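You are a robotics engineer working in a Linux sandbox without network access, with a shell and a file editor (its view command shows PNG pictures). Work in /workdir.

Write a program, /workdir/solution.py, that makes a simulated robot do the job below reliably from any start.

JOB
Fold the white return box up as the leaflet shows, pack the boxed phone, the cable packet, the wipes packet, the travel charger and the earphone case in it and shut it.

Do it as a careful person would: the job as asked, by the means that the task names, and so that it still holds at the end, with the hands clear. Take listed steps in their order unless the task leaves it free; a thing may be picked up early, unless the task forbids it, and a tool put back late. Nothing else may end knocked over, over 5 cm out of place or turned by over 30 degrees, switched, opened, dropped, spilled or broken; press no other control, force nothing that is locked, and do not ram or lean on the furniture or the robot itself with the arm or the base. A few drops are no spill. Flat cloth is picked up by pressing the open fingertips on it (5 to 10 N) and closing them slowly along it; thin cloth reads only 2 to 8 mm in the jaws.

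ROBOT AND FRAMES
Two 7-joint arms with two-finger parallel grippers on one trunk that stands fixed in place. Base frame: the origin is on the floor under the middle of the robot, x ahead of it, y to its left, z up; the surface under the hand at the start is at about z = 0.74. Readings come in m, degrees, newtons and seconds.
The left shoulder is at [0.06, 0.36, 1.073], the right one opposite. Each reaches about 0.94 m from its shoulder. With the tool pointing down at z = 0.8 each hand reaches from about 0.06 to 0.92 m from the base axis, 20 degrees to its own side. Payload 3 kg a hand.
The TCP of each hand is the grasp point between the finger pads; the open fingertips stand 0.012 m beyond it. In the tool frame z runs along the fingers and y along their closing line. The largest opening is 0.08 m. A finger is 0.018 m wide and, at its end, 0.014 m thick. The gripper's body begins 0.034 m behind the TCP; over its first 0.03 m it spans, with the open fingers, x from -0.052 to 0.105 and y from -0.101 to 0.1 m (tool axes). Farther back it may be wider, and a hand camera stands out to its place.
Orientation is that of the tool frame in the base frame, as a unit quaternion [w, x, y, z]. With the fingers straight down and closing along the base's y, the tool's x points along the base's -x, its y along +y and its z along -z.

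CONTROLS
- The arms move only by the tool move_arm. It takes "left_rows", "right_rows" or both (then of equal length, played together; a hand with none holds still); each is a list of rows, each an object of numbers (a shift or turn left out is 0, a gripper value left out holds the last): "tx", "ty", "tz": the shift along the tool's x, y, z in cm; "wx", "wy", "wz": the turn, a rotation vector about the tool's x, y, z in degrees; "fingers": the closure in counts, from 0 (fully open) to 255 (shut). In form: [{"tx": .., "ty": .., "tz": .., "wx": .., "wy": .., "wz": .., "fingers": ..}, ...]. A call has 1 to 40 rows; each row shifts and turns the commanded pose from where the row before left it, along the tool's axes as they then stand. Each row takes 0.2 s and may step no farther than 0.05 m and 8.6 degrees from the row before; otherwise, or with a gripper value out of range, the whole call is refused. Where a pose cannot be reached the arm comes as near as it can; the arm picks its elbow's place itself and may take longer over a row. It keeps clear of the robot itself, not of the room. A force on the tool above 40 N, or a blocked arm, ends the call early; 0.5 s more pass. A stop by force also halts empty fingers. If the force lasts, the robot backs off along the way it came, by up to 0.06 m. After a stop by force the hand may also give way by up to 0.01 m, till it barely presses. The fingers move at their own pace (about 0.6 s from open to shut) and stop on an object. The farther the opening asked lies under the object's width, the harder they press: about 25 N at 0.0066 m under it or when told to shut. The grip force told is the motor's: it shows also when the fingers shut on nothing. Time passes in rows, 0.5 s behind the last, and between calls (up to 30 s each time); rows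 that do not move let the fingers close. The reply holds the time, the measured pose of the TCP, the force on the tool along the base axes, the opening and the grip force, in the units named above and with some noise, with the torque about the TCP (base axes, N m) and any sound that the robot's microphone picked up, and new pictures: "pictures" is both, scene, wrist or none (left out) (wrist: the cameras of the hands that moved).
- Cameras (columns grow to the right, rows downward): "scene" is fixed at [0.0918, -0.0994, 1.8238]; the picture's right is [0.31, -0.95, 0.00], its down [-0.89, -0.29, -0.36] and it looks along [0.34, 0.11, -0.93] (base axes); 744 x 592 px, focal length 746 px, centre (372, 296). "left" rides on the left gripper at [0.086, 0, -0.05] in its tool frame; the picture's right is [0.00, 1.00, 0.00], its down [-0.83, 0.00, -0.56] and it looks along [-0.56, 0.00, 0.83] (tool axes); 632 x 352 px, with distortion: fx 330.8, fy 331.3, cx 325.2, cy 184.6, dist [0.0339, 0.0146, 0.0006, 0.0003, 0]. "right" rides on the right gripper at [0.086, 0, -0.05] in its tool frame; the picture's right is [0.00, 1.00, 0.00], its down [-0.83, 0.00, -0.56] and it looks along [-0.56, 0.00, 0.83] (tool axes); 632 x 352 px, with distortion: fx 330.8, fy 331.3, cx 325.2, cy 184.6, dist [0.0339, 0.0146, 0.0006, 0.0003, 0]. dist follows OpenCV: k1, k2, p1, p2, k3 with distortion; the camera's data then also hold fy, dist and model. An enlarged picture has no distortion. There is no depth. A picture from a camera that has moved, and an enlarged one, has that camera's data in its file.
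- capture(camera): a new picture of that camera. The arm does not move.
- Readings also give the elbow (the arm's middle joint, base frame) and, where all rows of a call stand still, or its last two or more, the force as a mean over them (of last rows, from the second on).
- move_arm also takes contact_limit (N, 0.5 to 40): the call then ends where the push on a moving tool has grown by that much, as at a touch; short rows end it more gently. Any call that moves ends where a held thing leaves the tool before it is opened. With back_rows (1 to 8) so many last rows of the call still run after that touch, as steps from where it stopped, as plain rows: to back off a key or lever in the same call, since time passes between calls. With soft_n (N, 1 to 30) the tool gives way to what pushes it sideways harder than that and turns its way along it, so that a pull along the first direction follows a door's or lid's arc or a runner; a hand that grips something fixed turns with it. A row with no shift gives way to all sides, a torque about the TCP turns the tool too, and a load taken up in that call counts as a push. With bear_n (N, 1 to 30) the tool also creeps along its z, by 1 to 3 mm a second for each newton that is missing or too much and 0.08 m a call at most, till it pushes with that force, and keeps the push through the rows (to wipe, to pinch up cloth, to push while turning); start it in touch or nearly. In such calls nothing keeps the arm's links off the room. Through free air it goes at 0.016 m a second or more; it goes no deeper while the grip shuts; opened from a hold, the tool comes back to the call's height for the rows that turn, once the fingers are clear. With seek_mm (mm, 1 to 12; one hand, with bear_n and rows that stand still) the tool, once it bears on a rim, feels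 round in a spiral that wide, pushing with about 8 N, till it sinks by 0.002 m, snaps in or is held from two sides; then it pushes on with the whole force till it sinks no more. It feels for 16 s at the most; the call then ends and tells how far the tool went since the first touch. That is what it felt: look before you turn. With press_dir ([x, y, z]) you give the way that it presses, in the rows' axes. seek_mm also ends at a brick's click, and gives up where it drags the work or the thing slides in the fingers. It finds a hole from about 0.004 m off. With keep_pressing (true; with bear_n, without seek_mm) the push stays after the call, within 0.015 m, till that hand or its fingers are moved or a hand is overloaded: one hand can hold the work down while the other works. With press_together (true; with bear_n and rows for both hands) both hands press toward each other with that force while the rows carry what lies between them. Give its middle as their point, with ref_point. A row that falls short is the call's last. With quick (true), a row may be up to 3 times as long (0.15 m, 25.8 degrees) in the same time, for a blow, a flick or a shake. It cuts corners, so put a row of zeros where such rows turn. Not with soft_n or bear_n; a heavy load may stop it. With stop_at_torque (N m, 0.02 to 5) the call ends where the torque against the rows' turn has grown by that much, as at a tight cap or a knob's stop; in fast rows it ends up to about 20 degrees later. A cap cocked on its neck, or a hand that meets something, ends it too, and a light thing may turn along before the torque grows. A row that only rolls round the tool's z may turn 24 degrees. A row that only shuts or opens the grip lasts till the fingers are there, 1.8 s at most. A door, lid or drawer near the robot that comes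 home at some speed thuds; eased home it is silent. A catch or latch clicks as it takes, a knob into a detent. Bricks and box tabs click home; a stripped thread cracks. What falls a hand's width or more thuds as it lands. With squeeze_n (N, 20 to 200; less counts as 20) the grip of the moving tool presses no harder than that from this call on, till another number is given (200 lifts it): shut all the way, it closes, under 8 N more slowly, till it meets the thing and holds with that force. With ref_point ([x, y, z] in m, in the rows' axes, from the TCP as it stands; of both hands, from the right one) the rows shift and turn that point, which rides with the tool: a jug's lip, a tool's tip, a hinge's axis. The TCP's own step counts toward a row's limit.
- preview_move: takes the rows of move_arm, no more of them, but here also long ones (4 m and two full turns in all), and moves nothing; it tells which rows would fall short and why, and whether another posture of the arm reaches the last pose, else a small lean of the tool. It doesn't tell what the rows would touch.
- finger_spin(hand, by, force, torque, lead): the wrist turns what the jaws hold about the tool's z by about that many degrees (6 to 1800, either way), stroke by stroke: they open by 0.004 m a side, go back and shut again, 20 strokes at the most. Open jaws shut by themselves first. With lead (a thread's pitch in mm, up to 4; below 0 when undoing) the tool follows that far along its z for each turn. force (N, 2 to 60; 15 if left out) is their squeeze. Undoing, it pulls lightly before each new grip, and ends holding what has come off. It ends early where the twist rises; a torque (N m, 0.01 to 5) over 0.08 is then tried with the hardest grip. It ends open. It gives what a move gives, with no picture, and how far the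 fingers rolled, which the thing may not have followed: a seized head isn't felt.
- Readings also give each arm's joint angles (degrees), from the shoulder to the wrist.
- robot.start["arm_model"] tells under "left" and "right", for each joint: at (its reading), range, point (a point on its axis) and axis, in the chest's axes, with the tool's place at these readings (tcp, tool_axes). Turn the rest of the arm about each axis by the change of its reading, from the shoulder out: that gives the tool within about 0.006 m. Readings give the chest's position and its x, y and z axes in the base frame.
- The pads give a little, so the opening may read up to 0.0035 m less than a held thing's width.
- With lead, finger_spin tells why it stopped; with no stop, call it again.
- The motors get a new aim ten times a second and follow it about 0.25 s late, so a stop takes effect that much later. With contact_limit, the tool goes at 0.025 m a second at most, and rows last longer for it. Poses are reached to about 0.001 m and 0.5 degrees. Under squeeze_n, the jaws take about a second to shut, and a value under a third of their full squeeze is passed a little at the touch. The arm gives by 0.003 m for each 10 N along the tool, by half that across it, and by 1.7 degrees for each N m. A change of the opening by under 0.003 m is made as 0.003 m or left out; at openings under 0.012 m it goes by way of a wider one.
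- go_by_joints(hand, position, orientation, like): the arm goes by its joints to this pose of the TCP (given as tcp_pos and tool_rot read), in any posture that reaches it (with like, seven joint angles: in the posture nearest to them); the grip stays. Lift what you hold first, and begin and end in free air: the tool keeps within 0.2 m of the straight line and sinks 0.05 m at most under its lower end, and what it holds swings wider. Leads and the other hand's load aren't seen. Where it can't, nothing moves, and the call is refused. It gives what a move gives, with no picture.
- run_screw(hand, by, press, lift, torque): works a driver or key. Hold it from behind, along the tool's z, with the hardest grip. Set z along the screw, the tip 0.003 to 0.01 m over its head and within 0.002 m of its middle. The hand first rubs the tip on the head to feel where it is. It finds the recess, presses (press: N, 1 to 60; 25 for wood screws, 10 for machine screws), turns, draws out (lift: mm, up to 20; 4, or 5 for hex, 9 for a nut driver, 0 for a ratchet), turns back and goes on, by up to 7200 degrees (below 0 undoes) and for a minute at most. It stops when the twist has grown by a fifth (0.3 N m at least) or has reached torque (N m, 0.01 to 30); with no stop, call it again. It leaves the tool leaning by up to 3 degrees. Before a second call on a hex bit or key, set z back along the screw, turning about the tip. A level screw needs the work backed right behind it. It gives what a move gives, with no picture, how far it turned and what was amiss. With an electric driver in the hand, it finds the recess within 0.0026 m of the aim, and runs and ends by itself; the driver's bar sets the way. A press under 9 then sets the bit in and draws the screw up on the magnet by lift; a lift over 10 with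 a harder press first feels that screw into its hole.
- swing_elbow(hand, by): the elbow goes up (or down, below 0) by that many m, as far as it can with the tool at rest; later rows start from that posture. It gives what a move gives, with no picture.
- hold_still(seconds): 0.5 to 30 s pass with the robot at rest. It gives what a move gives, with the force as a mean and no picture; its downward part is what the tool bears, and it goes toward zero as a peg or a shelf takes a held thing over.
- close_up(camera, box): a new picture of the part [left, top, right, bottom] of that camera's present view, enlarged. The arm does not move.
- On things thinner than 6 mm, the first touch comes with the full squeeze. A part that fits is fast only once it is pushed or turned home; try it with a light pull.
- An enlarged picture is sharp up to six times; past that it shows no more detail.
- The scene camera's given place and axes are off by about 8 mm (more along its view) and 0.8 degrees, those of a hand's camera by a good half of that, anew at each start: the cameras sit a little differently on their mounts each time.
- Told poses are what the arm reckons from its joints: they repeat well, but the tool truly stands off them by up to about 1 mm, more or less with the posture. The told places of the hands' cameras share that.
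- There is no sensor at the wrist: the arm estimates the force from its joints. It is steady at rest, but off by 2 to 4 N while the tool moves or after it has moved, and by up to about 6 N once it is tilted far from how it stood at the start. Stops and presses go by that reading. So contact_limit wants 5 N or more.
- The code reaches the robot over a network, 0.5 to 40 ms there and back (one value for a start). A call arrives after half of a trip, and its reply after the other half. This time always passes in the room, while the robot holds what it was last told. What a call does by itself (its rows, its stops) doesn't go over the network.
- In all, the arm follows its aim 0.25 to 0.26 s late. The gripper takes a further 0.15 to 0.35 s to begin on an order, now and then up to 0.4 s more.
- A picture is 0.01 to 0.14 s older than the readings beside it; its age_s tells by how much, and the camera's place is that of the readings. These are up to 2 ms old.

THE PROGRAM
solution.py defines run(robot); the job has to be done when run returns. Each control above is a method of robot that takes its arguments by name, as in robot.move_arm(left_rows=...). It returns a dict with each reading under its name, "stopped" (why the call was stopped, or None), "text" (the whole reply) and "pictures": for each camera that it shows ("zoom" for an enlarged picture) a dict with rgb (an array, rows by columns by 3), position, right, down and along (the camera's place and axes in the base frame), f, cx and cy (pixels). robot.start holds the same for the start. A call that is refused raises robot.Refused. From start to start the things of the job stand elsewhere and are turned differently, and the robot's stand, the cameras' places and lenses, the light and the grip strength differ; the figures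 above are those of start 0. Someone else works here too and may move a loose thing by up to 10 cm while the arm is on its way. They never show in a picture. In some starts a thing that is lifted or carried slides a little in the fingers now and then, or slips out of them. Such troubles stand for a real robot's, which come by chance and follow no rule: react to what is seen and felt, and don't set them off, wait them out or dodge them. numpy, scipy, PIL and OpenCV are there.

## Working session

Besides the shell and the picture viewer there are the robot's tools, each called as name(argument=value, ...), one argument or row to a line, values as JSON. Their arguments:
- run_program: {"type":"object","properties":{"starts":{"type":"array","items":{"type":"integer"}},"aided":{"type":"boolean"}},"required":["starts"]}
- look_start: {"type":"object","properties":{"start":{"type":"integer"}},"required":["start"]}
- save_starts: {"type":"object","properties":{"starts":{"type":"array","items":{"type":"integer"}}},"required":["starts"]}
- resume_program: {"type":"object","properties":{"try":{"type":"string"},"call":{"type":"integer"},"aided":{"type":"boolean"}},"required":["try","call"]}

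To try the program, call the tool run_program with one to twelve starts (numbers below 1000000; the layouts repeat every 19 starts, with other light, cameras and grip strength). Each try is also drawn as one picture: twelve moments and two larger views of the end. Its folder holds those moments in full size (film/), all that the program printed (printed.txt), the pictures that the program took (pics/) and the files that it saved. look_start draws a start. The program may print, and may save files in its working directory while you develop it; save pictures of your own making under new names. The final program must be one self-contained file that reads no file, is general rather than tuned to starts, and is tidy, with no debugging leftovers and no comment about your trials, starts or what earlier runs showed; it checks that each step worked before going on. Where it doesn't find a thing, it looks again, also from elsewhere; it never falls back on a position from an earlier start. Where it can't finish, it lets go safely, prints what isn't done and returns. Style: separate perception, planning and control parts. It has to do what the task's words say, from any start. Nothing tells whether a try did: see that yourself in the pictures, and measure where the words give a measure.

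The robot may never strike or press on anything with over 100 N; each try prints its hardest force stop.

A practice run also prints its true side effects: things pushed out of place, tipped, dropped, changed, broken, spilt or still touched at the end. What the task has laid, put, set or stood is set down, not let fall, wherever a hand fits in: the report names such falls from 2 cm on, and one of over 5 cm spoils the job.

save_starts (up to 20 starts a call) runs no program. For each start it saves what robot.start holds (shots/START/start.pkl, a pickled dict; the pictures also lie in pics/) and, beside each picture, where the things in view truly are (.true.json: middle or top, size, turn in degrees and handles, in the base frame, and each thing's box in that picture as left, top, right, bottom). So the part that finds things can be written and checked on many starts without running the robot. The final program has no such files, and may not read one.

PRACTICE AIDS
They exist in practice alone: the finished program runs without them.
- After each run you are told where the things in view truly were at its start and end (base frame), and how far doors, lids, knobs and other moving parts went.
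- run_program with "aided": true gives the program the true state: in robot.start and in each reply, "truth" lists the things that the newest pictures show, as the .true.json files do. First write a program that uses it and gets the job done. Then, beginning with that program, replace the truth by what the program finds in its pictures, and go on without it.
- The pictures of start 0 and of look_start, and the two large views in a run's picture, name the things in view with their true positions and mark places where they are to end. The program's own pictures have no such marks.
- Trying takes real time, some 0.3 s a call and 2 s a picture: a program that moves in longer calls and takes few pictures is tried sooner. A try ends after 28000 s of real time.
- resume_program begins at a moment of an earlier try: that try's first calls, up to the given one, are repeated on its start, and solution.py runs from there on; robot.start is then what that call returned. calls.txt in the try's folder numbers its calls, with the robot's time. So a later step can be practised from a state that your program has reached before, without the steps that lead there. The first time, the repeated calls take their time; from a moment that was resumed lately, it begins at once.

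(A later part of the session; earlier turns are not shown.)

```bash
cd /workdir/dev; cat src/0_head* src/1_models* src/2_arm*
```

```text
"""Fold the white return box as its leaflet shows, pack five things in it and shut it.

Lengths are in metres and angles in degrees. The box frame has its origin on the table under the
middle of the box's floor, x across the box, y toward the lid and z up.
"""
import itertools
from collections import namedtuple

import cv2
import numpy as np
from scipy.optimize import least_squares
from scipy.spatial.transform import Rotation

# ======================================================================================
# Geometry
# ======================================================================================

MM = 0.001
X, Y, UP = np.eye(3)
TABLE_Z = 0.74
HANDS = ('left', 'right')
SIDE = {'left': 1, 'right': -1}
OTHER = {'left': 'right', 'right': 'left'}


class Failed(Exception):
    """A step did not work."""


def vec(*values):
    return np.array(values, float)


def unit(v):
    return np.asarray(v, float) / np.linalg.norm(v)


def cos_sin(angle):
    return np.cos(np.radians(angle)), np.sin(np.radians(angle))


def wrap(angle, period=360):
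    return (angle + period / 2) % period - period / 2


def ramp(value, low, high):
    """0 up to `low`, 1 from `high` on, and linear between."""
    return float(np.clip((value - low) / (high - low), 0, 1))


def turn(axis, angle):
    """Matrix of a turn about a unit axis."""
    x, y, z = axis
    k = np.array([[0, -z, y], [z, 0, -x], [-y, x, 0]])
    c, s = cos_sin(angle)
    return np.eye(3) + s * k + (1 - c) * k @ k


def from_rotvec(v):
    return Rotation.from_rotvec(np.radians(v)).as_matrix()


def to_rotvec(matrix):
    return np.degrees(Rotation.from_matrix(matrix).as_rotvec())


def edge_normals(polygon):
    """Outward unit normals of the edges of a convex polygon, each from a corner to the next."""
    along = np.roll(polygon, -1, 0) - polygon
    normals = np.column_stack([along[:, 1], -along[:, 0]]) / np.linalg.norm(along, axis=1)[:, None]
    return normals * np.sign(((polygon - polygon.mean(0)) * normals).sum(1))[:, None]


def outside(points, polygon):
    """About how far points lie outside a convex polygon in the xy plane; below 0 inside."""
    normals = edge_normals(polygon[:, :2])
    return (points[..., :2] @ normals.T - (polygon[:, :2] * normals).sum(1)).max(-1)


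def polygon_gap(a, b):
    """About how far two convex polygons in the xy plane lie apart; below 0 where they overlap."""
    def one_way(p, q):
        normals = edge_normals(p[:, :2])
        return ((q[:, :2] @ normals.T).min(0) - (p[:, :2] * normals).sum(1)).max()
    return max(one_way(a, b), one_way(b, a))


def rectangle(x0, x1, y0, y1):
    return np.array([[x0, y0, 0], [x1, y0, 0], [x1, y1, 0], [x0, y1, 0]], float)


class Frame(namedtuple('Frame', 'x y yaw')):
    """A place and heading on the table."""

    @property
    def origin(self):
        return vec(self.x, self.y, TABLE_Z)

    @property
    def axes(self):
        return turn(UP, self.yaw)

    def to_base(self, points):
        return np.asarray(points) @ self.axes.T + self.origin

    def from_base(self, points):
        return (np.asarray(points) - self.origin) @ self.axes


# ======================================================================================
# Models: the box and the things to pack
# ======================================================================================

BOARD = 3 * MM
Panel = namedtuple('Panel', 'parent hinge out outline')


def blank_panels():
    """The panels of the flat blank. Each folds up about a hinge that lies across its `out`."""
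    def panel(parent, hinge, out, outline):
        return Panel(parent, vec(*hinge, 1.5) * MM, out, np.array(outline, float) * MM)

    def strip(parent, y0, y1, w0, w1):
        return panel(parent, (0, y0), Y * np.sign(y1 - y0), [(-w0, y0), (w0, y0), (w1, y1), (-w1, y1)])

    panels = {'floor': strip(None, -81.5, 81.5, 101.5, 101.5),
              'front': strip('floor', -81.5, -134.5, 103.5, 103.5),
              'top': strip('front', -134.5, -141, 99.5, 99.5),
              'inner': strip('top', -141, -192.5, 99, 96),
              'back': strip('floor', 81.5, 134.5, 102, 102),
              'lid': strip('back', 134.5, 288, 98, 98),
              'flap': strip('lid', 288, 332.5, 92.5, 80.5)}
    side = np.array([(101.5, -79), (154.5, -79), (154.5, 79), (101.5, 79)])
    ear = np.array([(105.5, 78), (153, 78), (153, 118), (143, 138), (105.5, 138)])
    wing = np.array([(97, 141), (106, 142.5), (114, 148), (122, 155.5), (132, 170.5), (142.5, 189),
                     (142.5, 263.5), (97, 281)])
    for k in (1, -1):
        panels['side', k] = panel('floor', (k * 101.5, 0), k * X, side * (k, 1))
        panels['wing', k] = panel('lid', (k * 97, 0), k * X, wing * (k, 1))
        for end in (1, -1):
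            panels['ear', k, end] = panel(('side', k), (0, end * 78), end * Y, ear * (k, end))
    return panels


def rim_samples(panels, spacing=5 * MM):
    """Points along the panels' cut edges and hinges: panel, place, outward way, and the hinge if on one."""
    samples = {}
    for name, panel in panels.items():
        points, normals, hinges = [], [], []
        meeting = [n for n, p in panels.items() if p.parent == name] + ([name] if panel.parent else [])
        corners = panel.outline
        for a, b, normal in zip(corners, np.roll(corners, -1, 0), edge_normals(corners)):
            count = max(1, int(np.linalg.norm(b - a) / spacing))
            on = [n for n in meeting if all(abs((vec(*c, 0) - panels[n].hinge) @ panels[n].out) < 2 * MM
                                            for c in (a, b))]
            for share in (np.arange(count) + 0.5) / count:
                point = a + (b - a) * share
                on_tab = name == 'inner' and normal[1] < -0.9 and 0.039 < abs(point[0]) < 0.073
                points.append((*(point + normal * 3 * MM * on_tab), BOARD / 2))
                normals.append((*normal, 0))
                hinges.append(on[0] if on else None)
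        samples[name] = np.array(points), np.array(normals), hinges
    return samples


PANELS = blank_panels()
RIMS = rim_samples(PANELS)


def family(*names):
    """These panels and all that hang on them."""
    found = set(names)
    for name, panel in PANELS.items():
        if panel.parent in found:
            found.add(name)
    return found


class Box(namedtuple('Box', 'frame folds')):
    """The box's place and its fold angles by panel; 'tip' is how far the tray rears up about its back hinge."""

    def fold(self, name):
        return self.folds.get(name, 0.0)

    def moved(self, frame):
        return Box(frame, self.folds)

    def folded(self, folds):
        return Box(self.frame, {**self.folds, **folds})

    def placements(self):
        """For each panel the turn and shift that take it from the flat blank to the base frame."""
        placed = {}
        for name, panel in PANELS.items():
            if panel.parent is None:
                axes, origin = self.frame.axes, self.frame.origin
                hinge, bend = PANELS['back'].hinge, turn(X, -self.fold('tip'))
            else:
                axes, origin = placed[panel.parent]
                angle = self.fold(name) + (self.fold('tip') if name == 'back' else 0)
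                hinge, bend = panel.hinge, turn(np.cross(panel.out, UP), angle)
            placed[name] = axes @ bend, origin + axes @ (hinge - bend @ hinge)
        return placed

    def points(self, panels=PANELS):
        """Points on these panels and along their rims, in the base frame."""
        placed = self.placements()
        rims = {name: RIMS[name][0] for name in panels}
        return np.concatenate([np.vstack([rim, *np.linspace(rim[::3], rim.mean(0), 4)[1:3]]) @ placed[name][0].T
                               + placed[name][1] for name, rim in rims.items()])


class Thing(namedtuple('Thing', 'size corner edge coloured')):
    """A block with rounded corners and edges, and a test for its warmth, green and light against the table's."""

    def footprint(self, frame, margin=0.0):
        length, width = self.size[:2] / 2 + margin
        return frame.to_base(rectangle(-length, length, -width, width))

    def points(self, frame):
        """Points along the rim of its top, in the base frame."""
        corners = self.footprint(frame) + UP * self.size[2]
        return np.linspace(corners, np.roll(corners, 1, 0), 16).reshape(-1, 3)

    def core(self):
        """Points whose hull, grown by the edge radius, is its shape."""
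        arc = np.column_stack([*cos_sin(np.linspace(0, 90, 5)), np.zeros(5)]) * (self.corner - self.edge)
        octant = arc + self.size / 2 - vec(self.corner, self.corner, self.edge)
        return np.concatenate([octant * k for k in itertools.product((-1, 1), repeat=3)]) + UP * self.size[2] / 2


THINGS = {
    'wipes packet': Thing(vec(55, 40, 18) * MM, 1 * MM, 1 * MM, lambda warm, green, light: (green > 0.28) & (warm < 0)),
    'earphone case': Thing(vec(54, 42, 22) * MM, 13 * MM, 5 * MM,
                           lambda warm, green, light: (green < -0.15) & (warm > -0.65) & (light > -0.8)),
    'travel charger': Thing(vec(46, 34, 22) * MM, 2 * MM, 2 * MM,
                            lambda warm, green, light: (light + 1.5 * warm < -0.85) & (light < -0.25) & (warm > -0.9)
                            & (np.abs(green) < 0.25)),
    'cable packet': Thing(vec(80, 34, 20) * MM, 1 * MM, 1 * MM, lambda warm, green, light: (warm > 0.5) & (green > 0.05)),
    'boxed phone': Thing(vec(132, 58, 17) * MM, 1 * MM, 1 * MM,
                         lambda warm, green, light: (warm < -0.8) & (np.abs(green) < 0.3))}
BOARD_WARMTH = -0.44
LEAFLET_WIDTH, LEAFLET_HEIGHT, LEAFLET_DEPTH = 0.42, 0.27, 0.125


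class Room(namedtuple('Room', 'near right left leaflet')):
    """The bare table's near, right and left bounds (a wall stands on the right) and the leaflet's foot."""

    def inset(self, points):
        """How far points lie within the bare table."""
        return np.min([points[..., 0] - self.near, points[..., 1] - self.right, self.left - points[..., 1]], 0)

    def leaflet_gap(self, points):
        """About how far points lie from the leaflet, which stands like a tent."""
        x, y, z = np.moveaxis(self.leaflet.from_base(points), -1, 0)
        slope = (np.abs(x - LEAFLET_DEPTH) - LEAFLET_DEPTH) * LEAFLET_HEIGHT + z * LEAFLET_DEPTH
        gaps = np.array([slope / np.hypot(LEAFLET_HEIGHT, LEAFLET_DEPTH), np.abs(y) - LEAFLET_WIDTH / 2])
        beside = np.where(gaps.min(0) > 0, np.hypot(*gaps), gaps.max(0))
        return np.maximum(beside, z - LEAFLET_HEIGHT)


# ======================================================================================
# Models: the arm and the hand
# ======================================================================================

OPEN = 0.08
TIP = 12.4 * MM  # how far the fingertips stand beyond the TCP
HALF_FINGER, FINGER_THICKNESS = 9 * MM, 13.5 * MM
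CAMERA_ON_TOOL = vec(0.086, 0, -0.05), np.column_stack([Y, unit((-0.83, 0, -0.56)), unit((-0.56, 0, 0.83))])

# The right arm with all joints at zero, from its shoulder; the left arm is its mirror image.
SHOULDER = vec(0.06, -0.36, 1.073)
JOINT_POINTS = SHOULDER + np.array([(0, 0, 0), (0, 0, 0), (0, 0, 0.316), (0.0825, 0, 0.316), (0, 0, 0.7), (0, 0, 0.7),
                                    (-0.088, 0, 0.807)])
JOINT_AXES = np.array([UP, Y, UP, Y, UP, Y, UP])
# The third and fourth ranges are cut short of where the shoulder and the elbow lose a freedom.
JOINT_RANGES = np.array([(-164, 164), (-99, 99), (-84, 84), (27, 176), (-164, 164), (-33, 179), (-209, 119)])
TCP_AT_ZERO = SHOULDER + vec(-0.088, 0, 0.907)
CAPSULES = [(2, (0, 0, 90), (0, 0, 250), 60), (3, (82, -60, 316), (82, 60, 316), 60),  # link, ends, radius in mm
            (4, (0, 0, 390), (0, 0, 490), 60), (4, (0, 80, 500), (0, 80, 660), 35), (5, (0, -10, 700), (0, 70, 700), 52),
            (5, (0, 0, 700), (-88, 0, 700), 50), (5, (-88, 0, 655), (-88, 0, 775), 46),
            (6, (-88, -72, 835), (-88, 72, 835), 31), (6, (-88, -85, 856), (-88, 85, 856), 18),
            (6, (-120, 0, 843), (0, 0, 843), 20)]
BALL_LINKS = np.repeat([capsule[0] for capsule in CAPSULES], 6)
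BALL_RADII = np.repeat([capsule[3] for capsule in CAPSULES], 6) * MM
BALL_CENTRES = SHOULDER + np.concatenate([np.linspace(a, b, 6) for _, a, b, _ in CAPSULES]) * MM


class Pose(namedtuple('Pose', 'position axes opening', defaults=(None, None, None))):
    """A pose of the TCP with the jaws' opening; what is None stays as it was."""

    def shifted(self, by):
        return self._replace(position=self.position + by)

    def at_height(self, z):
        return self._replace(position=vec(*self.position[:2], z))

    def opened(self, opening):
        return self._replace(opening=opening)

    def to_base(self, frame):
        return Pose(None if self.position is None else frame.to_base(self.position),
                    None if self.axes is None else frame.axes @ self.axes, self.opening)

    def from_base(self, frame):
        return Pose(frame.from_base(self.position), frame.axes.T @ self.axes, self.opening)

    def tip_corners(self):
        half = self.opening / 2 + FINGER_THICKNESS
        return self.position + (rectangle(-HALF_FINGER, HALF_FINGER, -half, half) + UP * TIP) @ self.axes.T

    def gap(self, points):
        """How near the hand and its fingers come to any of these points."""
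        half = self.opening / 2 / MM
        blocks = np.array([(-21, 21, 0, 101, -62, -34), (-31, 31, 0, 101, -100, -62), (-52, -28, 0, 16, -84, -44),
                           (31, 107, 0, 13, -80, -46), (-9, 9, half, half + 16, -12, 12.4),
                           (-10, 10, half, half + 26, -34, -12)]) * MM
        local = (points - self.position) @ self.axes
        local[:, 1] = np.abs(local[:, 1])
        beyond = np.maximum(blocks[:, None, ::2] - local, local - blocks[:, None, 1::2])
        return np.where(beyond.max(-1) > 0, np.linalg.norm(beyond.clip(0), axis=-1), beyond.max(-1)).min()


STILL = Pose()


def tool(camera, lean=None, angle=0):
    """Tool axes with the fingers down, the camera toward `camera` and the hand leaning toward `lean`."""
    axes = np.column_stack([camera, np.cross(-UP, camera), -UP])
    return axes if lean is None else turn(np.cross(UP, lean), angle) @ axes


class Posture:
    """One arm at given joint angles."""

    def __init__(self, hand, joints):
        self.hand, self.joints = hand, np.array(joints, float)
        self.mirror = vec(1, -SIDE[hand], 1)
        turns, shifts = [np.eye(3)], [np.zeros(3)]
        for point, bend in zip(JOINT_POINTS, from_rotvec(JOINT_AXES * self.joints[:, None])):
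            shifts.append(shifts[-1] + turns[-1] @ (point - bend @ point))
            turns.append(turns[-1] @ bend)
        self.turns, self.shifts = np.array(turns[1:]), np.array(shifts[1:])
        self.pivots = np.einsum('nij,nj->ni', self.turns, JOINT_POINTS) + self.shifts

    @classmethod
    def solve(cls, hand, pose):
        """A plain posture that reaches a pose, or None."""
        x, y, _ = pose.position * vec(1, -SIDE[hand], 1) - SHOULDER
        bearing = np.degrees(np.arctan2(y, x))
        roll = bearing - np.degrees(np.arctan2(SIDE[hand] * pose.axes[1, 0], -pose.axes[0, 0]))
        return cls(hand, [bearing, 15, 0, 120, 0, 45, wrap(roll + 45) - 45]).toward(pose)

    @property
    def twist(self):
        """The upper arm's turn about itself, which swings the elbow outward."""
        return self.joints[2]

    @property
    def tcp(self):
        return self.turns[-1] @ TCP_AT_ZERO + self.shifts[-1]

    def jacobian(self):
        spins = np.einsum('nij,nj->ni', self.turns, JOINT_AXES)
        return np.vstack([np.cross(spins, self.tcp - self.pivots).T, 0.3 * spins.T])

    def self_motion(self):
        """The way in which the joints can turn with the tool at rest."""
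        return np.linalg.svd(self.jacobian())[2][-1]

    def toward(self, pose):
        """The posture that the least joint motion leads to at a pose, as in the arm itself; None if it is too far."""
        position, axes = pose.position * self.mirror, pose.axes * np.outer(self.mirror, self.mirror)
        posture = self
        for _ in range(25):
            error = np.append(position - posture.tcp, 0.3 * np.radians(to_rotvec(axes @ posture.turns[-1].T)))
            if np.abs(error).max() < 3e-4:
                return posture
            jacobian = posture.jacobian()
            step = jacobian.T @ np.linalg.solve(jacobian @ jacobian.T + 1e-4 * np.eye(6), error)
            posture = Posture(self.hand, posture.joints + np.degrees(step) * min(1, 0.4 / np.abs(step).max()))
        return None

    def play(self):
        """How far the joints are from their limits."""
        return min((self.joints - JOINT_RANGES[:, 0]).min(), (JOINT_RANGES[:, 1] - self.joints).min())

    def ease(self):
        """How freely the tool can move in its worst direction: 0 where the arm has lost a freedom."""
        return np.linalg.svd(self.jacobian(), compute_uv=False)[-1]

    def balls(self):
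        """The centres of the balls, of BALL_RADII, that cover the arm."""
        return (np.einsum('nij,nj->ni', self.turns[BALL_LINKS], BALL_CENTRES) + self.shifts[BALL_LINKS]) * self.mirror
```

```bash
cd /workdir/dev; cat src/3_see*; ls /workdir /workdir/dev
```

```text
# ======================================================================================
# Perception
# ======================================================================================

class View:
    """A picture with its camera, put right by what is known of how that camera sits on its mount."""

    def __init__(self, picture, camera, opening=None):
        self.camera = camera
        self.rgb = picture['rgb'].astype(np.float32)
        self.told = np.array(picture['position']), np.column_stack([picture[k] for k in ('right', 'down', 'along')])
        self.focal = vec(picture['f'], picture.get('fy', picture['f']))
        self.centre = vec(picture['cx'], picture['cy']) - 0.5
        self.dist = np.array(picture.get('dist', np.zeros(5)), float)
        self.correct(np.zeros(6))
        self.usable = np.zeros(self.rgb.shape[:2], np.uint8)
        self.usable[2:-2, 2:-2] = 1
        if opening is not None:
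            self.hide_fingers(opening)
        log = np.log(cv2.GaussianBlur(self.rgb, (0, 0), 0.7) + 4)
        red, green, blue = np.moveaxis(log, -1, 0)
        self.colour = np.dstack([red - blue, green - (red + blue) / 2, log.mean(-1)])
        self.tint = self.board = self.brown = None

    def correct(self, mount):
        """Apply a shift (m) and a turn (degrees), both in the camera's own axes."""
        position, axes = self.told
        self.position, self.axes = position + axes @ mount[:3], axes @ from_rotvec(mount[3:])

    def balance(self, table_colour):
        """Sort the pixels into board and brown (the table and the board's cut edges)."""
        self.tint = self.colour - table_colour.astype(np.float32)
        warmth, green = self.tint[..., 0], np.abs(self.tint[..., 1])
        self.board = (np.abs(warmth - BOARD_WARMTH) < 0.21) & (green < 0.12) & (self.tint[..., 2] > -0.45)
        self.brown = (warmth > -0.23) & (warmth < 0.55) & (green < 0.16)

    def hide_fingers(self, opening):
        for k in (1, -1):
            corners = [(x, k * (opening / 2 + y), z) for x in (-0.014, 0.016)
                       for y, z in ((-0.004, 0.016), (0.018, 0.016), (-0.004, -0.015), (0.03, -0.015))]
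            in_camera = (np.array(corners) - CAMERA_ON_TOOL[0]) @ CAMERA_ON_TOOL[1]
            self.hide(self.project(in_camera @ self.told[1].T + self.told[0]))

    def hide_arm(self, posture, pose):
        """Mark the pixels that the other arm may cover."""
        centres = np.concatenate([posture.balls(), pose.tip_corners(), pose.tip_corners() - 0.02 * pose.axes[:, 2]])
        for centre, radius in zip(centres, np.append(BALL_RADII + 0.01, [0.018] * 8)):
            if (centre - self.position) @ self.axes[:, 2] > radius + 0.005:
                self.hide(self.project(centre + radius * BALL))

    def hide(self, pixels):
        cv2.fillConvexPoly(self.usable, cv2.convexHull(np.clip(pixels, -3000, 3000).astype(np.int32)), 0)

    def pinhole(self, points):
        local = (points - self.position) @ self.axes
        return local[..., :2] / np.maximum(local[..., 2:], 0.005) * self.focal + self.centre

    def project(self, points):
        x, y = np.moveaxis(np.clip((self.pinhole(points) - self.centre) / self.focal, -3, 3), -1, 0)
        k1, k2, p1, p2, _ = self.dist
        r2 = x * x + y * y
        gain = 1 + r2 * (k1 + k2 * r2)
        return np.stack([x * gain + 2 * p1 * x * y + p2 * (r2 + 2 * x * x),
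                         y * gain + 2 * p2 * x * y + p1 * (r2 + 2 * y * y)], -1) * self.focal + self.centre

    def ground(self, pixels, height=0.0):
        """Where the rays through pixels meet the plane at this height over the table."""
        flat = (np.asarray(pixels, float).reshape(-1, 1, 2) - self.centre) / self.focal
        flat = cv2.undistortPoints(flat, np.eye(3), self.dist).reshape(-1, 2)
        rays = np.column_stack([flat, np.ones(len(flat))]) @ self.axes.T
        return self.position + rays * ((TABLE_Z + height - self.position[2]) / np.minimum(rays[:, 2], -0.02))[:, None]

    def at(self, image, pixels):
        """An image's nearest values at pixels; those of its border beyond it."""
        rows, columns = image.shape[:2]
        u, v = np.moveaxis(np.rint(pixels).astype(np.int32), -1, 0)
        return image[np.clip(v, 0, rows - 1), np.clip(u, 0, columns - 1)]

    def between(self, image, pixels):
        """An image's values at a two-dimensional array of pixels, interpolated."""
        return cv2.remap(image, pixels.astype(np.float32), None, cv2.INTER_LINEAR, borderMode=cv2.BORDER_REPLICATE)


BALL = np.array([unit(v) for v in itertools.product((-1, 0, 1), repeat=3) if any(v)])


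def ground_grid(x0, x1, y0, y1, step):
    return np.stack(np.meshgrid(np.arange(x0, x1, step), np.arange(y0, y1, step), [TABLE_Z], indexing='ij'), -1)[:, :, 0]


def table_colour(views):
    """The table's colour as one camera sees it: the commonest warm colour ahead of the robot."""
    samples = []
    for view in views:
        pixels = view.project(ground_grid(0.4, 0.95, -0.55, 0.45, 0.006))
        samples.append(view.at(view.colour, pixels)[view.at(view.usable, pixels) > 0])
    samples = np.concatenate(samples)
    samples = samples[(samples[:, 0] > np.percentile(samples[:, 0], 88) - 0.15) & (np.abs(samples[:, 1]) < 0.15)]
    return np.median(samples, 0)


def best_frame(views, on, off, xs, ys, yaws):
    """Of a grid of frames, the one that best puts the points `on` on board and the points `off` on brown."""
    step, low = 0.004, vec(0.1, -0.9)
    grid = ground_grid(low[0], 1.3, low[1], 0.8, step)
    points, signs = np.concatenate([on, off]), np.repeat([1 / len(on), -1 / len(off)], [len(on), len(off)])
    scores = np.zeros((len(yaws), len(xs), len(ys)))
    for view in views:
        pixels = view.project(grid)
        evidence = view.at((view.board * 1.0 - view.brown) * view.usable, pixels).astype(np.float32)
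        evidence = cv2.GaussianBlur(evidence, (0, 0), 1)
        foot, height = view.position[:2], view.position[2] - TABLE_Z
        for i, yaw in enumerate(yaws):
            for point, sign in zip(points @ turn(UP, yaw).T, signs):
                cells = [(foot[a] + (values + point[a] - foot[a]) * height / (height - point[2]) - low[a]) / step
                         for a, values in enumerate((xs, ys))]
                rows, columns = (np.clip(np.rint(c).astype(int), 0, n - 1) for c, n in zip(cells, evidence.shape))
                scores[i] += sign * evidence[rows][:, columns]
    i, j, k = np.unravel_index(scores.argmax(), scores.shape)
    return Frame(xs[j], ys[k], yaws[i])


# ---- the box: its rim is followed in the pictures, where board meets brown ----

Rim = namedtuple('Rim', 'panel flat place outward along on_table')
Trace = namedtuple('Trace', 'view panel flat pixel normal offset')


def panel_depths(placed, origin, targets):
    """For rays from a point through targets: how far beyond its target each meets each panel (inf: not at all)."""
    rays = targets - origin
    lengths = np.linalg.norm(rays, axis=1)
    depths = np.full((len(targets), len(PANELS)), np.inf)
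    for i, (name, (axes, shift)) in enumerate(placed.items()):
        start, ways = (origin - shift) @ axes, rays @ axes
        share = (BOARD / 2 - start[2]) / np.where(np.abs(ways[:, 2]) < 1e-9, 1e-9, ways[:, 2])
        hit = (outside(start + ways * share[:, None], PANELS[name].outline) < 0.3 * MM) & (share > 0)
        depths[hit, i] = ((share - 1) * lengths)[hit]
    return depths


def visible_rim(eye, box, panels=PANELS):
    """The points of the box's rim that should show board on one side and brown on the other, seen from `eye`."""
    placed = box.placements()
    parts = []
    for i, name in enumerate(PANELS):
        axes, shift = placed[name]
        points, normals, hinges = RIMS[name]
        sight = (eye - shift) @ axes - points
        sight /= np.linalg.norm(sight, axis=1)[:, None]
        flat = points + UP * np.sign(sight[:, 2:]) * BOARD / 2
        cut = np.array([h is None for h in hinges])
        bent = np.array([h is not None and abs(box.fold(h)) > 30 for h in hinges])
        keep = (np.abs(sight[:, 2]) > 0.2) & (cut | bent) & (name in panels)
        shows_cut = cut & ((sight * normals).sum(1) > 0.4)
        parts.append([a[keep] for a in (np.full(len(flat), i), flat, flat @ axes.T + shift, normals @ axes.T,
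                                        np.cross(UP, normals) @ axes.T, shows_cut)])
    panel, flat, place, outward, along, shows_cut = (np.concatenate(a) for a in zip(*parts))
    rows = np.arange(len(panel))
    inner, outer = (panel_depths(placed, eye, place + outward * d) for d in (-2.5 * MM, 4 * MM))
    inner[rows, panel] = outer[rows, panel] = np.inf
    on_table = np.isinf(outer).all(1)
    keep = (inner.min(1) > 0) & (on_table | (shows_cut & (outer.min(1) > 3 * MM)))
    return Rim(*(a[keep] for a in (panel, flat, place, outward, along, on_table)))


def trace_rim(view, box, reach, panels=PANELS):
    """Look for the rim within `reach` of where it should be; `offset` is how far out it lies (nan: not found)."""
    rim = visible_rim(view.position, box, panels)
    pixel = view.project(rim.place)
    seen = view.at(view.usable, pixel) > 0
    rim, pixel = Rim(*(a[seen] for a in rim)), pixel[seen]
    if not seen.any():
        return Trace(view, rim.panel, rim.flat, pixel, pixel, np.zeros(0))
    along, outward = (view.project(rim.place + way * MM) - pixel for way in (rim.along, rim.outward))
    normal = along[:, ::-1] * (1, -1) / np.linalg.norm(along, axis=1)[:, None]
    normal *= np.sign((normal * outward).sum(1))[:, None]
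    scale = view.focal[0] / ((rim.place - view.position) @ view.axes[:, 2])
    half = int(np.clip(reach * scale.max(), 2, 40)) + 6
    steps = np.arange(-half, half + 1)
    line = pixel[:, None] + normal[:, None] * steps[:, None]
    board, brown, usable = (view.at(image, line) > 0 for image in (view.board, view.brown, view.usable))

    def shifted(a, by):
        return np.roll(a, -by, 1)

    change = ~shifted(brown, -1) & brown & shifted(board, -3) & shifted(board, -4) & shifted(usable, -4)
    change &= shifted(usable, 2) & (shifted(brown, 1) | ~rim.on_table[:, None])
    change &= (np.abs(steps) <= half - 5) & (np.abs(steps - 0.5) <= reach * scale[:, None] + 1.5)
    at = np.where(change, np.abs(steps - 0.5), 1e9).argmin(1).clip(5, 2 * half - 5)
    colours = view.between(view.rgb, line)[np.arange(len(at))[:, None], at[:, None] + np.arange(-4, 2)]
    contrast = colours[:, 0] - colours[:, -1]
    share = ((colours - colours[:, -1:]) * contrast[:, None]).sum(2) / ((contrast ** 2).sum(1)[:, None] + 1)
    found = np.where(change.any(1), steps[at] - 4.5 + share.clip(0, 1).sum(1), np.nan)
    return Trace(view, rim.panel, rim.flat, pixel + normal * found[:, None], normal, found / scale)


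def rim_errors(trace, placed):
    """How far, in pixels, the model's rim lies from the one that was found."""
    found = ~np.isnan(trace.offset)
    axes, shifts = (np.array(a)[trace.panel[found]] for a in zip(*placed.values()))
    pixel = trace.view.project(np.einsum('nij,nj->ni', axes, trace.flat[found]) + shifts)
    return ((pixel - trace.pixel[found]) * trace.normal[found]).sum(1)


def fit_box(views, box, reaches, folds=(), panels=PANELS, mounts=None):
    """Refine the box's frame and the named folds; with `mounts`, also how the cameras sit (changed in place)."""
    cameras = list(mounts or ())
    spread = np.concatenate([[0.02, 0.02, 5], [6] * len(folds), [0.005, 0.005, 0.005, 0.6, 0.6, 0.6] * len(cameras)])
    start = np.concatenate([box.frame, [box.fold(name) for name in folds], np.zeros(6 * len(cameras))])
    now = np.concatenate([np.zeros(3 + len(folds))] + [mounts[camera] for camera in cameras]) / spread

    def apply(change):
        values = start + change * spread
        for camera, mount in zip(cameras, values[3 + len(folds):].reshape(-1, 6)):
            mounts[camera] = mount
            for view in views:
                if view.camera == camera:
                    view.correct(mount)
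        return Box(Frame(*values[:3]), {**box.folds, **dict(zip(folds, values[3:]))})

    for reach in reaches:
        traces = [trace_rim(view, apply(now), reach, panels) for view in views]
        soft = max(0.6, reach / (3 * MM))

        def errors(change):
            placed = apply(change).placements()
            error = np.concatenate([rim_errors(trace, placed) for trace in traces])
            return np.concatenate([np.sign(error) * soft * np.sqrt(np.log1p((error / soft) ** 2)), change])

        now = least_squares(errors, now, max_nfev=12, xtol=1e-4, ftol=1e-4).x
    return apply(now)


def support(views, box, panels=PANELS, reach=1.5 * MM):
    """How many rim points the pictures bear out, and how many they should show."""
    offsets = np.concatenate([trace_rim(view, box, reach, panels).offset for view in views])
    return int((np.abs(offsets) <= reach).sum()), len(offsets)


def scan_folds(views, box, names, panels):
    """The box with these folds at the angles which the pictures of these panels bear out best."""
    def score(guess):
        found, due = support(views, guess, panels, 2.5 * MM)
        return found - 0.3 * (due - found)

    angles = np.arange(-12, 125, 2 if names == ['front'] else 4) if len(names) == 1 else np.arange(-4, 97, 2)
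    for spread in (13, 180) if len(names) > 1 else (180,):
        grid = itertools.product(*(angles[np.abs(angles - box.fold(name)) <= spread] for name in names))
        best = max((box.folded(dict(zip(names, values))) for values in grid), key=score)
        found, due = support(views, best, panels, 2.5 * MM)
        if found > max(20, 0.55 * due):
            break
    return best


def search_box(views, box, xs, ys, yaws):
    """The box at the frame, of a grid, that fits the pictures best."""
    rim = visible_rim(np.mean([view.position for view in views], 0), box)
    picked = np.flatnonzero(rim.on_table)[::3]
    on, off = (box.frame.from_base(rim.place[picked] + rim.outward[picked] * d) for d in (-8 * MM, 8 * MM))
    return box.moved(best_frame(views, on, off, xs, ys, yaws))


def locate_box(views, box, unsure=()):
    """The box near where it was, or None. The `unsure` folds may be at any angle, the others a little off."""
    sure = set(PANELS) - family(*unsure)
    loose = [name for name in box.folds if name not in (*unsure, 'top')]
    groups = [['back', 'lid']] * ('back' in unsure) + [[name] for name in unsure if name not in ('back', 'lid')]
    for far in (False, True):
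        guess = box
        if far:
            x, y, yaw = box.frame
            shifts = np.arange(-0.13, 0.13, 0.005)
            guess = search_box(views, box, x + shifts, y + shifts, yaw + np.arange(-45, 46, 2))
        guess = fit_box(views, guess, (8 * MM, 3 * MM), [name for name in loose if name in sure], sure)
        for i, names in enumerate(groups):
            guess = scan_folds(views, guess, names, family(*names) - family(*sum(groups[i + 1:], [])))
        guess = fit_box(views, guess, (3 * MM, 2 * MM), [*unsure, *loose])
        found, due = support(views, guess)
        if found > max(25, 0.4 * due):
            return guess
    return None


# ---- the table and the leaflet ----

def find_room(views):
    step = 0.004
    grid = ground_grid(0.15, 1.1, -0.95, 0.8, step)
    brown = np.any([view.at(view.brown * view.usable, view.project(grid)) for view in views], 0)
    brown = cv2.morphologyEx(brown.astype(np.uint8), cv2.MORPH_OPEN, np.ones((3, 3), np.uint8))
    _, labels, stats, _ = cv2.connectedComponentsWithStats(brown)
    brown = (brown > 0) & (stats[labels, cv2.CC_STAT_AREA] > 0.01 / step ** 2)
    if not brown.any():
        raise Failed('the table is not in sight')
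    xs, ys = grid[:, 0, 0], grid[0, :, 1]
    rows, columns = brown[brown.any(1)], brown[:, brown.any(0)]
    near = np.percentile(xs[columns.argmax(0)], 20)
    right = np.percentile(ys[rows.argmax(1)], 30)
    left = np.percentile(ys[::-1][rows[:, ::-1].argmax(1)], 70)
    across = np.linspace(-0.2, 0.2, 21)
    paper = [(0.008, y, 0) for y in across]
    bare = [(-0.008, y, 0) for y in across] + [(0.004, k * y, 0) for k in (1, -1) for y in (0.22, 0.23, 0.24)]
    leaflet = best_frame(views, np.array(paper), np.array(bare), np.arange(near + 0.34, near + 0.65, step),
                         np.arange(-0.45, 0.35, step), np.arange(-16, 16.1, 1))
    return Room(near, right, left, leaflet)


# ---- the things: a rounded block is fitted to each blob of the right colour ----

Sighting = namedtuple('Sighting', 'frame misfit whole')
WAYS = np.column_stack(cos_sin(np.arange(0, 360, 10)))


def fit_thing(view, thing, outline, height):
    """Fit the thing, lying at this height, to how far a blob's outline reaches in each direction."""
    tips = outline[(outline @ WAYS.T).argmax(0)]
    reach = (tips * WAYS).sum(1) + 0.5
    cut = view.at(cv2.erode(view.usable, np.ones((7, 7), np.uint8)), tips) == 0
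    core = thing.core() + UP * height

    def errors(values):
        x, y, yaw, blur = values
        points = Frame(x, y, yaw).to_base(core)
        scale = view.focal[0] / np.maximum((points - view.position) @ view.axes[:, 2], 0.01)
        error = (view.project(points) @ WAYS.T + thing.edge * scale[:, None]).max(0) - blur - reach
        return np.append(np.where(cut, np.minimum(error, 0), error) / scale.mean() / MM, 2 * blur)

    middle = view.ground(outline, height + thing.size[2] / 2).mean(0)
    best = min((least_squares(errors, [*middle[:2], yaw, 0], x_scale=[MM, MM, 2, 1], loss='soft_l1', max_nfev=25)
                for yaw in (0, 45, 90, 135)), key=lambda fit: fit.cost)
    return Sighting(Frame(*best.x[:3]), np.abs(best.fun).sum() / max(1, (~cut).sum()) * MM, 1 - cut.mean())


def sight_thing(view, name, allowed, height=0.0):
    """The best sighting of the thing at a place that is `allowed`, or None."""
    thing = THINGS[name]
    mask = thing.coloured(*np.moveaxis(view.tint, -1, 0)) * view.usable
    mask = cv2.morphologyEx(mask, cv2.MORPH_CLOSE, np.ones((3, 3), np.uint8))
    mask = cv2.morphologyEx(mask, cv2.MORPH_OPEN, np.ones((3, 3), np.uint8))
    sightings = []
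    for contour in cv2.findContours(mask, cv2.RETR_EXTERNAL, cv2.CHAIN_APPROX_NONE)[0]:
        hull = cv2.convexHull(contour)
        if cv2.contourArea(contour) < max(60, 0.55 * cv2.contourArea(hull)):
            continue
        ground = view.ground(hull, height + thing.size[2])
        share = cv2.contourArea(ground[:, :2].astype(np.float32)) / np.prod(thing.size[:2])
        if 0.3 < share < 3 and allowed(ground.mean(0)):
            sightings.append(fit_thing(view, thing, hull[:, 0].astype(float), height))
    sightings = [s for s in sightings if s.misfit < 2.5 * MM and s.whole > 0.3]
    return min(sightings, key=lambda s: s.misfit / s.whole, default=None)


class Eyes:
    """The two hand cameras, with what has been learnt of their mounts and their colours."""

    def __init__(self, arms):
        self.arms = arms
        self.mounts = {hand: np.zeros(6) for hand in HANDS}
        self.table = {}

    def view(self, hand):
        view = View(self.arms.picture(hand), hand, self.arms.pose(hand).opening)
        view.correct(self.mounts[hand])
        view.hide_arm(self.arms.posture(OTHER[hand]), self.arms.pose(OTHER[hand]))
        if hand in self.table:
            view.balance(self.table[hand])
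        return view

    def learn_colours(self, views):
        for hand in HANDS:
            self.table[hand] = table_colour([view for view in views if view.camera == hand])
        for view in views:
            view.balance(self.table[view.camera])

    def find_blank(self, views):
        """The flat blank, wherever it lies on the table, or None. The cameras' mounts are fitted along."""
        box = search_box(views, Box(Frame(0.55, 0, 0), {}), np.arange(0.3, 0.9, 0.008), np.arange(-0.4, 0.35, 0.008),
                         np.arange(0, 360, 3.0))
        box = fit_box(views, box, (12 * MM, 5 * MM, 2 * MM), mounts=self.mounts)
        found, due = support(views, box, reach=3 * MM)
        return box if found > max(100, 0.4 * due) else None

    def calibrate(self, views, box):
        """Fit the cameras' mounts to views of the flat blank from several sides; None if they do not agree."""
        box = fit_box(views, box, (12 * MM, 5 * MM, 2 * MM, 1.5 * MM), mounts=self.mounts)
        shares = [np.divide(*np.add(support([view], box, reach=3 * MM), 10)) for view in views]
        return box if min(shares) > 0.35 else None
/workdir:
__pycache__
dev
pics
runs
shots
solution.py
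start0

/workdir/dev:
S.py
all.sh
build.py
dry.py
ed.py
ex.py
fake.py
harness.py
kin.py
last.sh
lib.py
mk.sh
pv.py
sh.py
src
steps.py
steps_v1.py
t_cal.py
t_ear.py
t_off.py
t_things.py
t_twist.py
t_zoom.py
util.py
```

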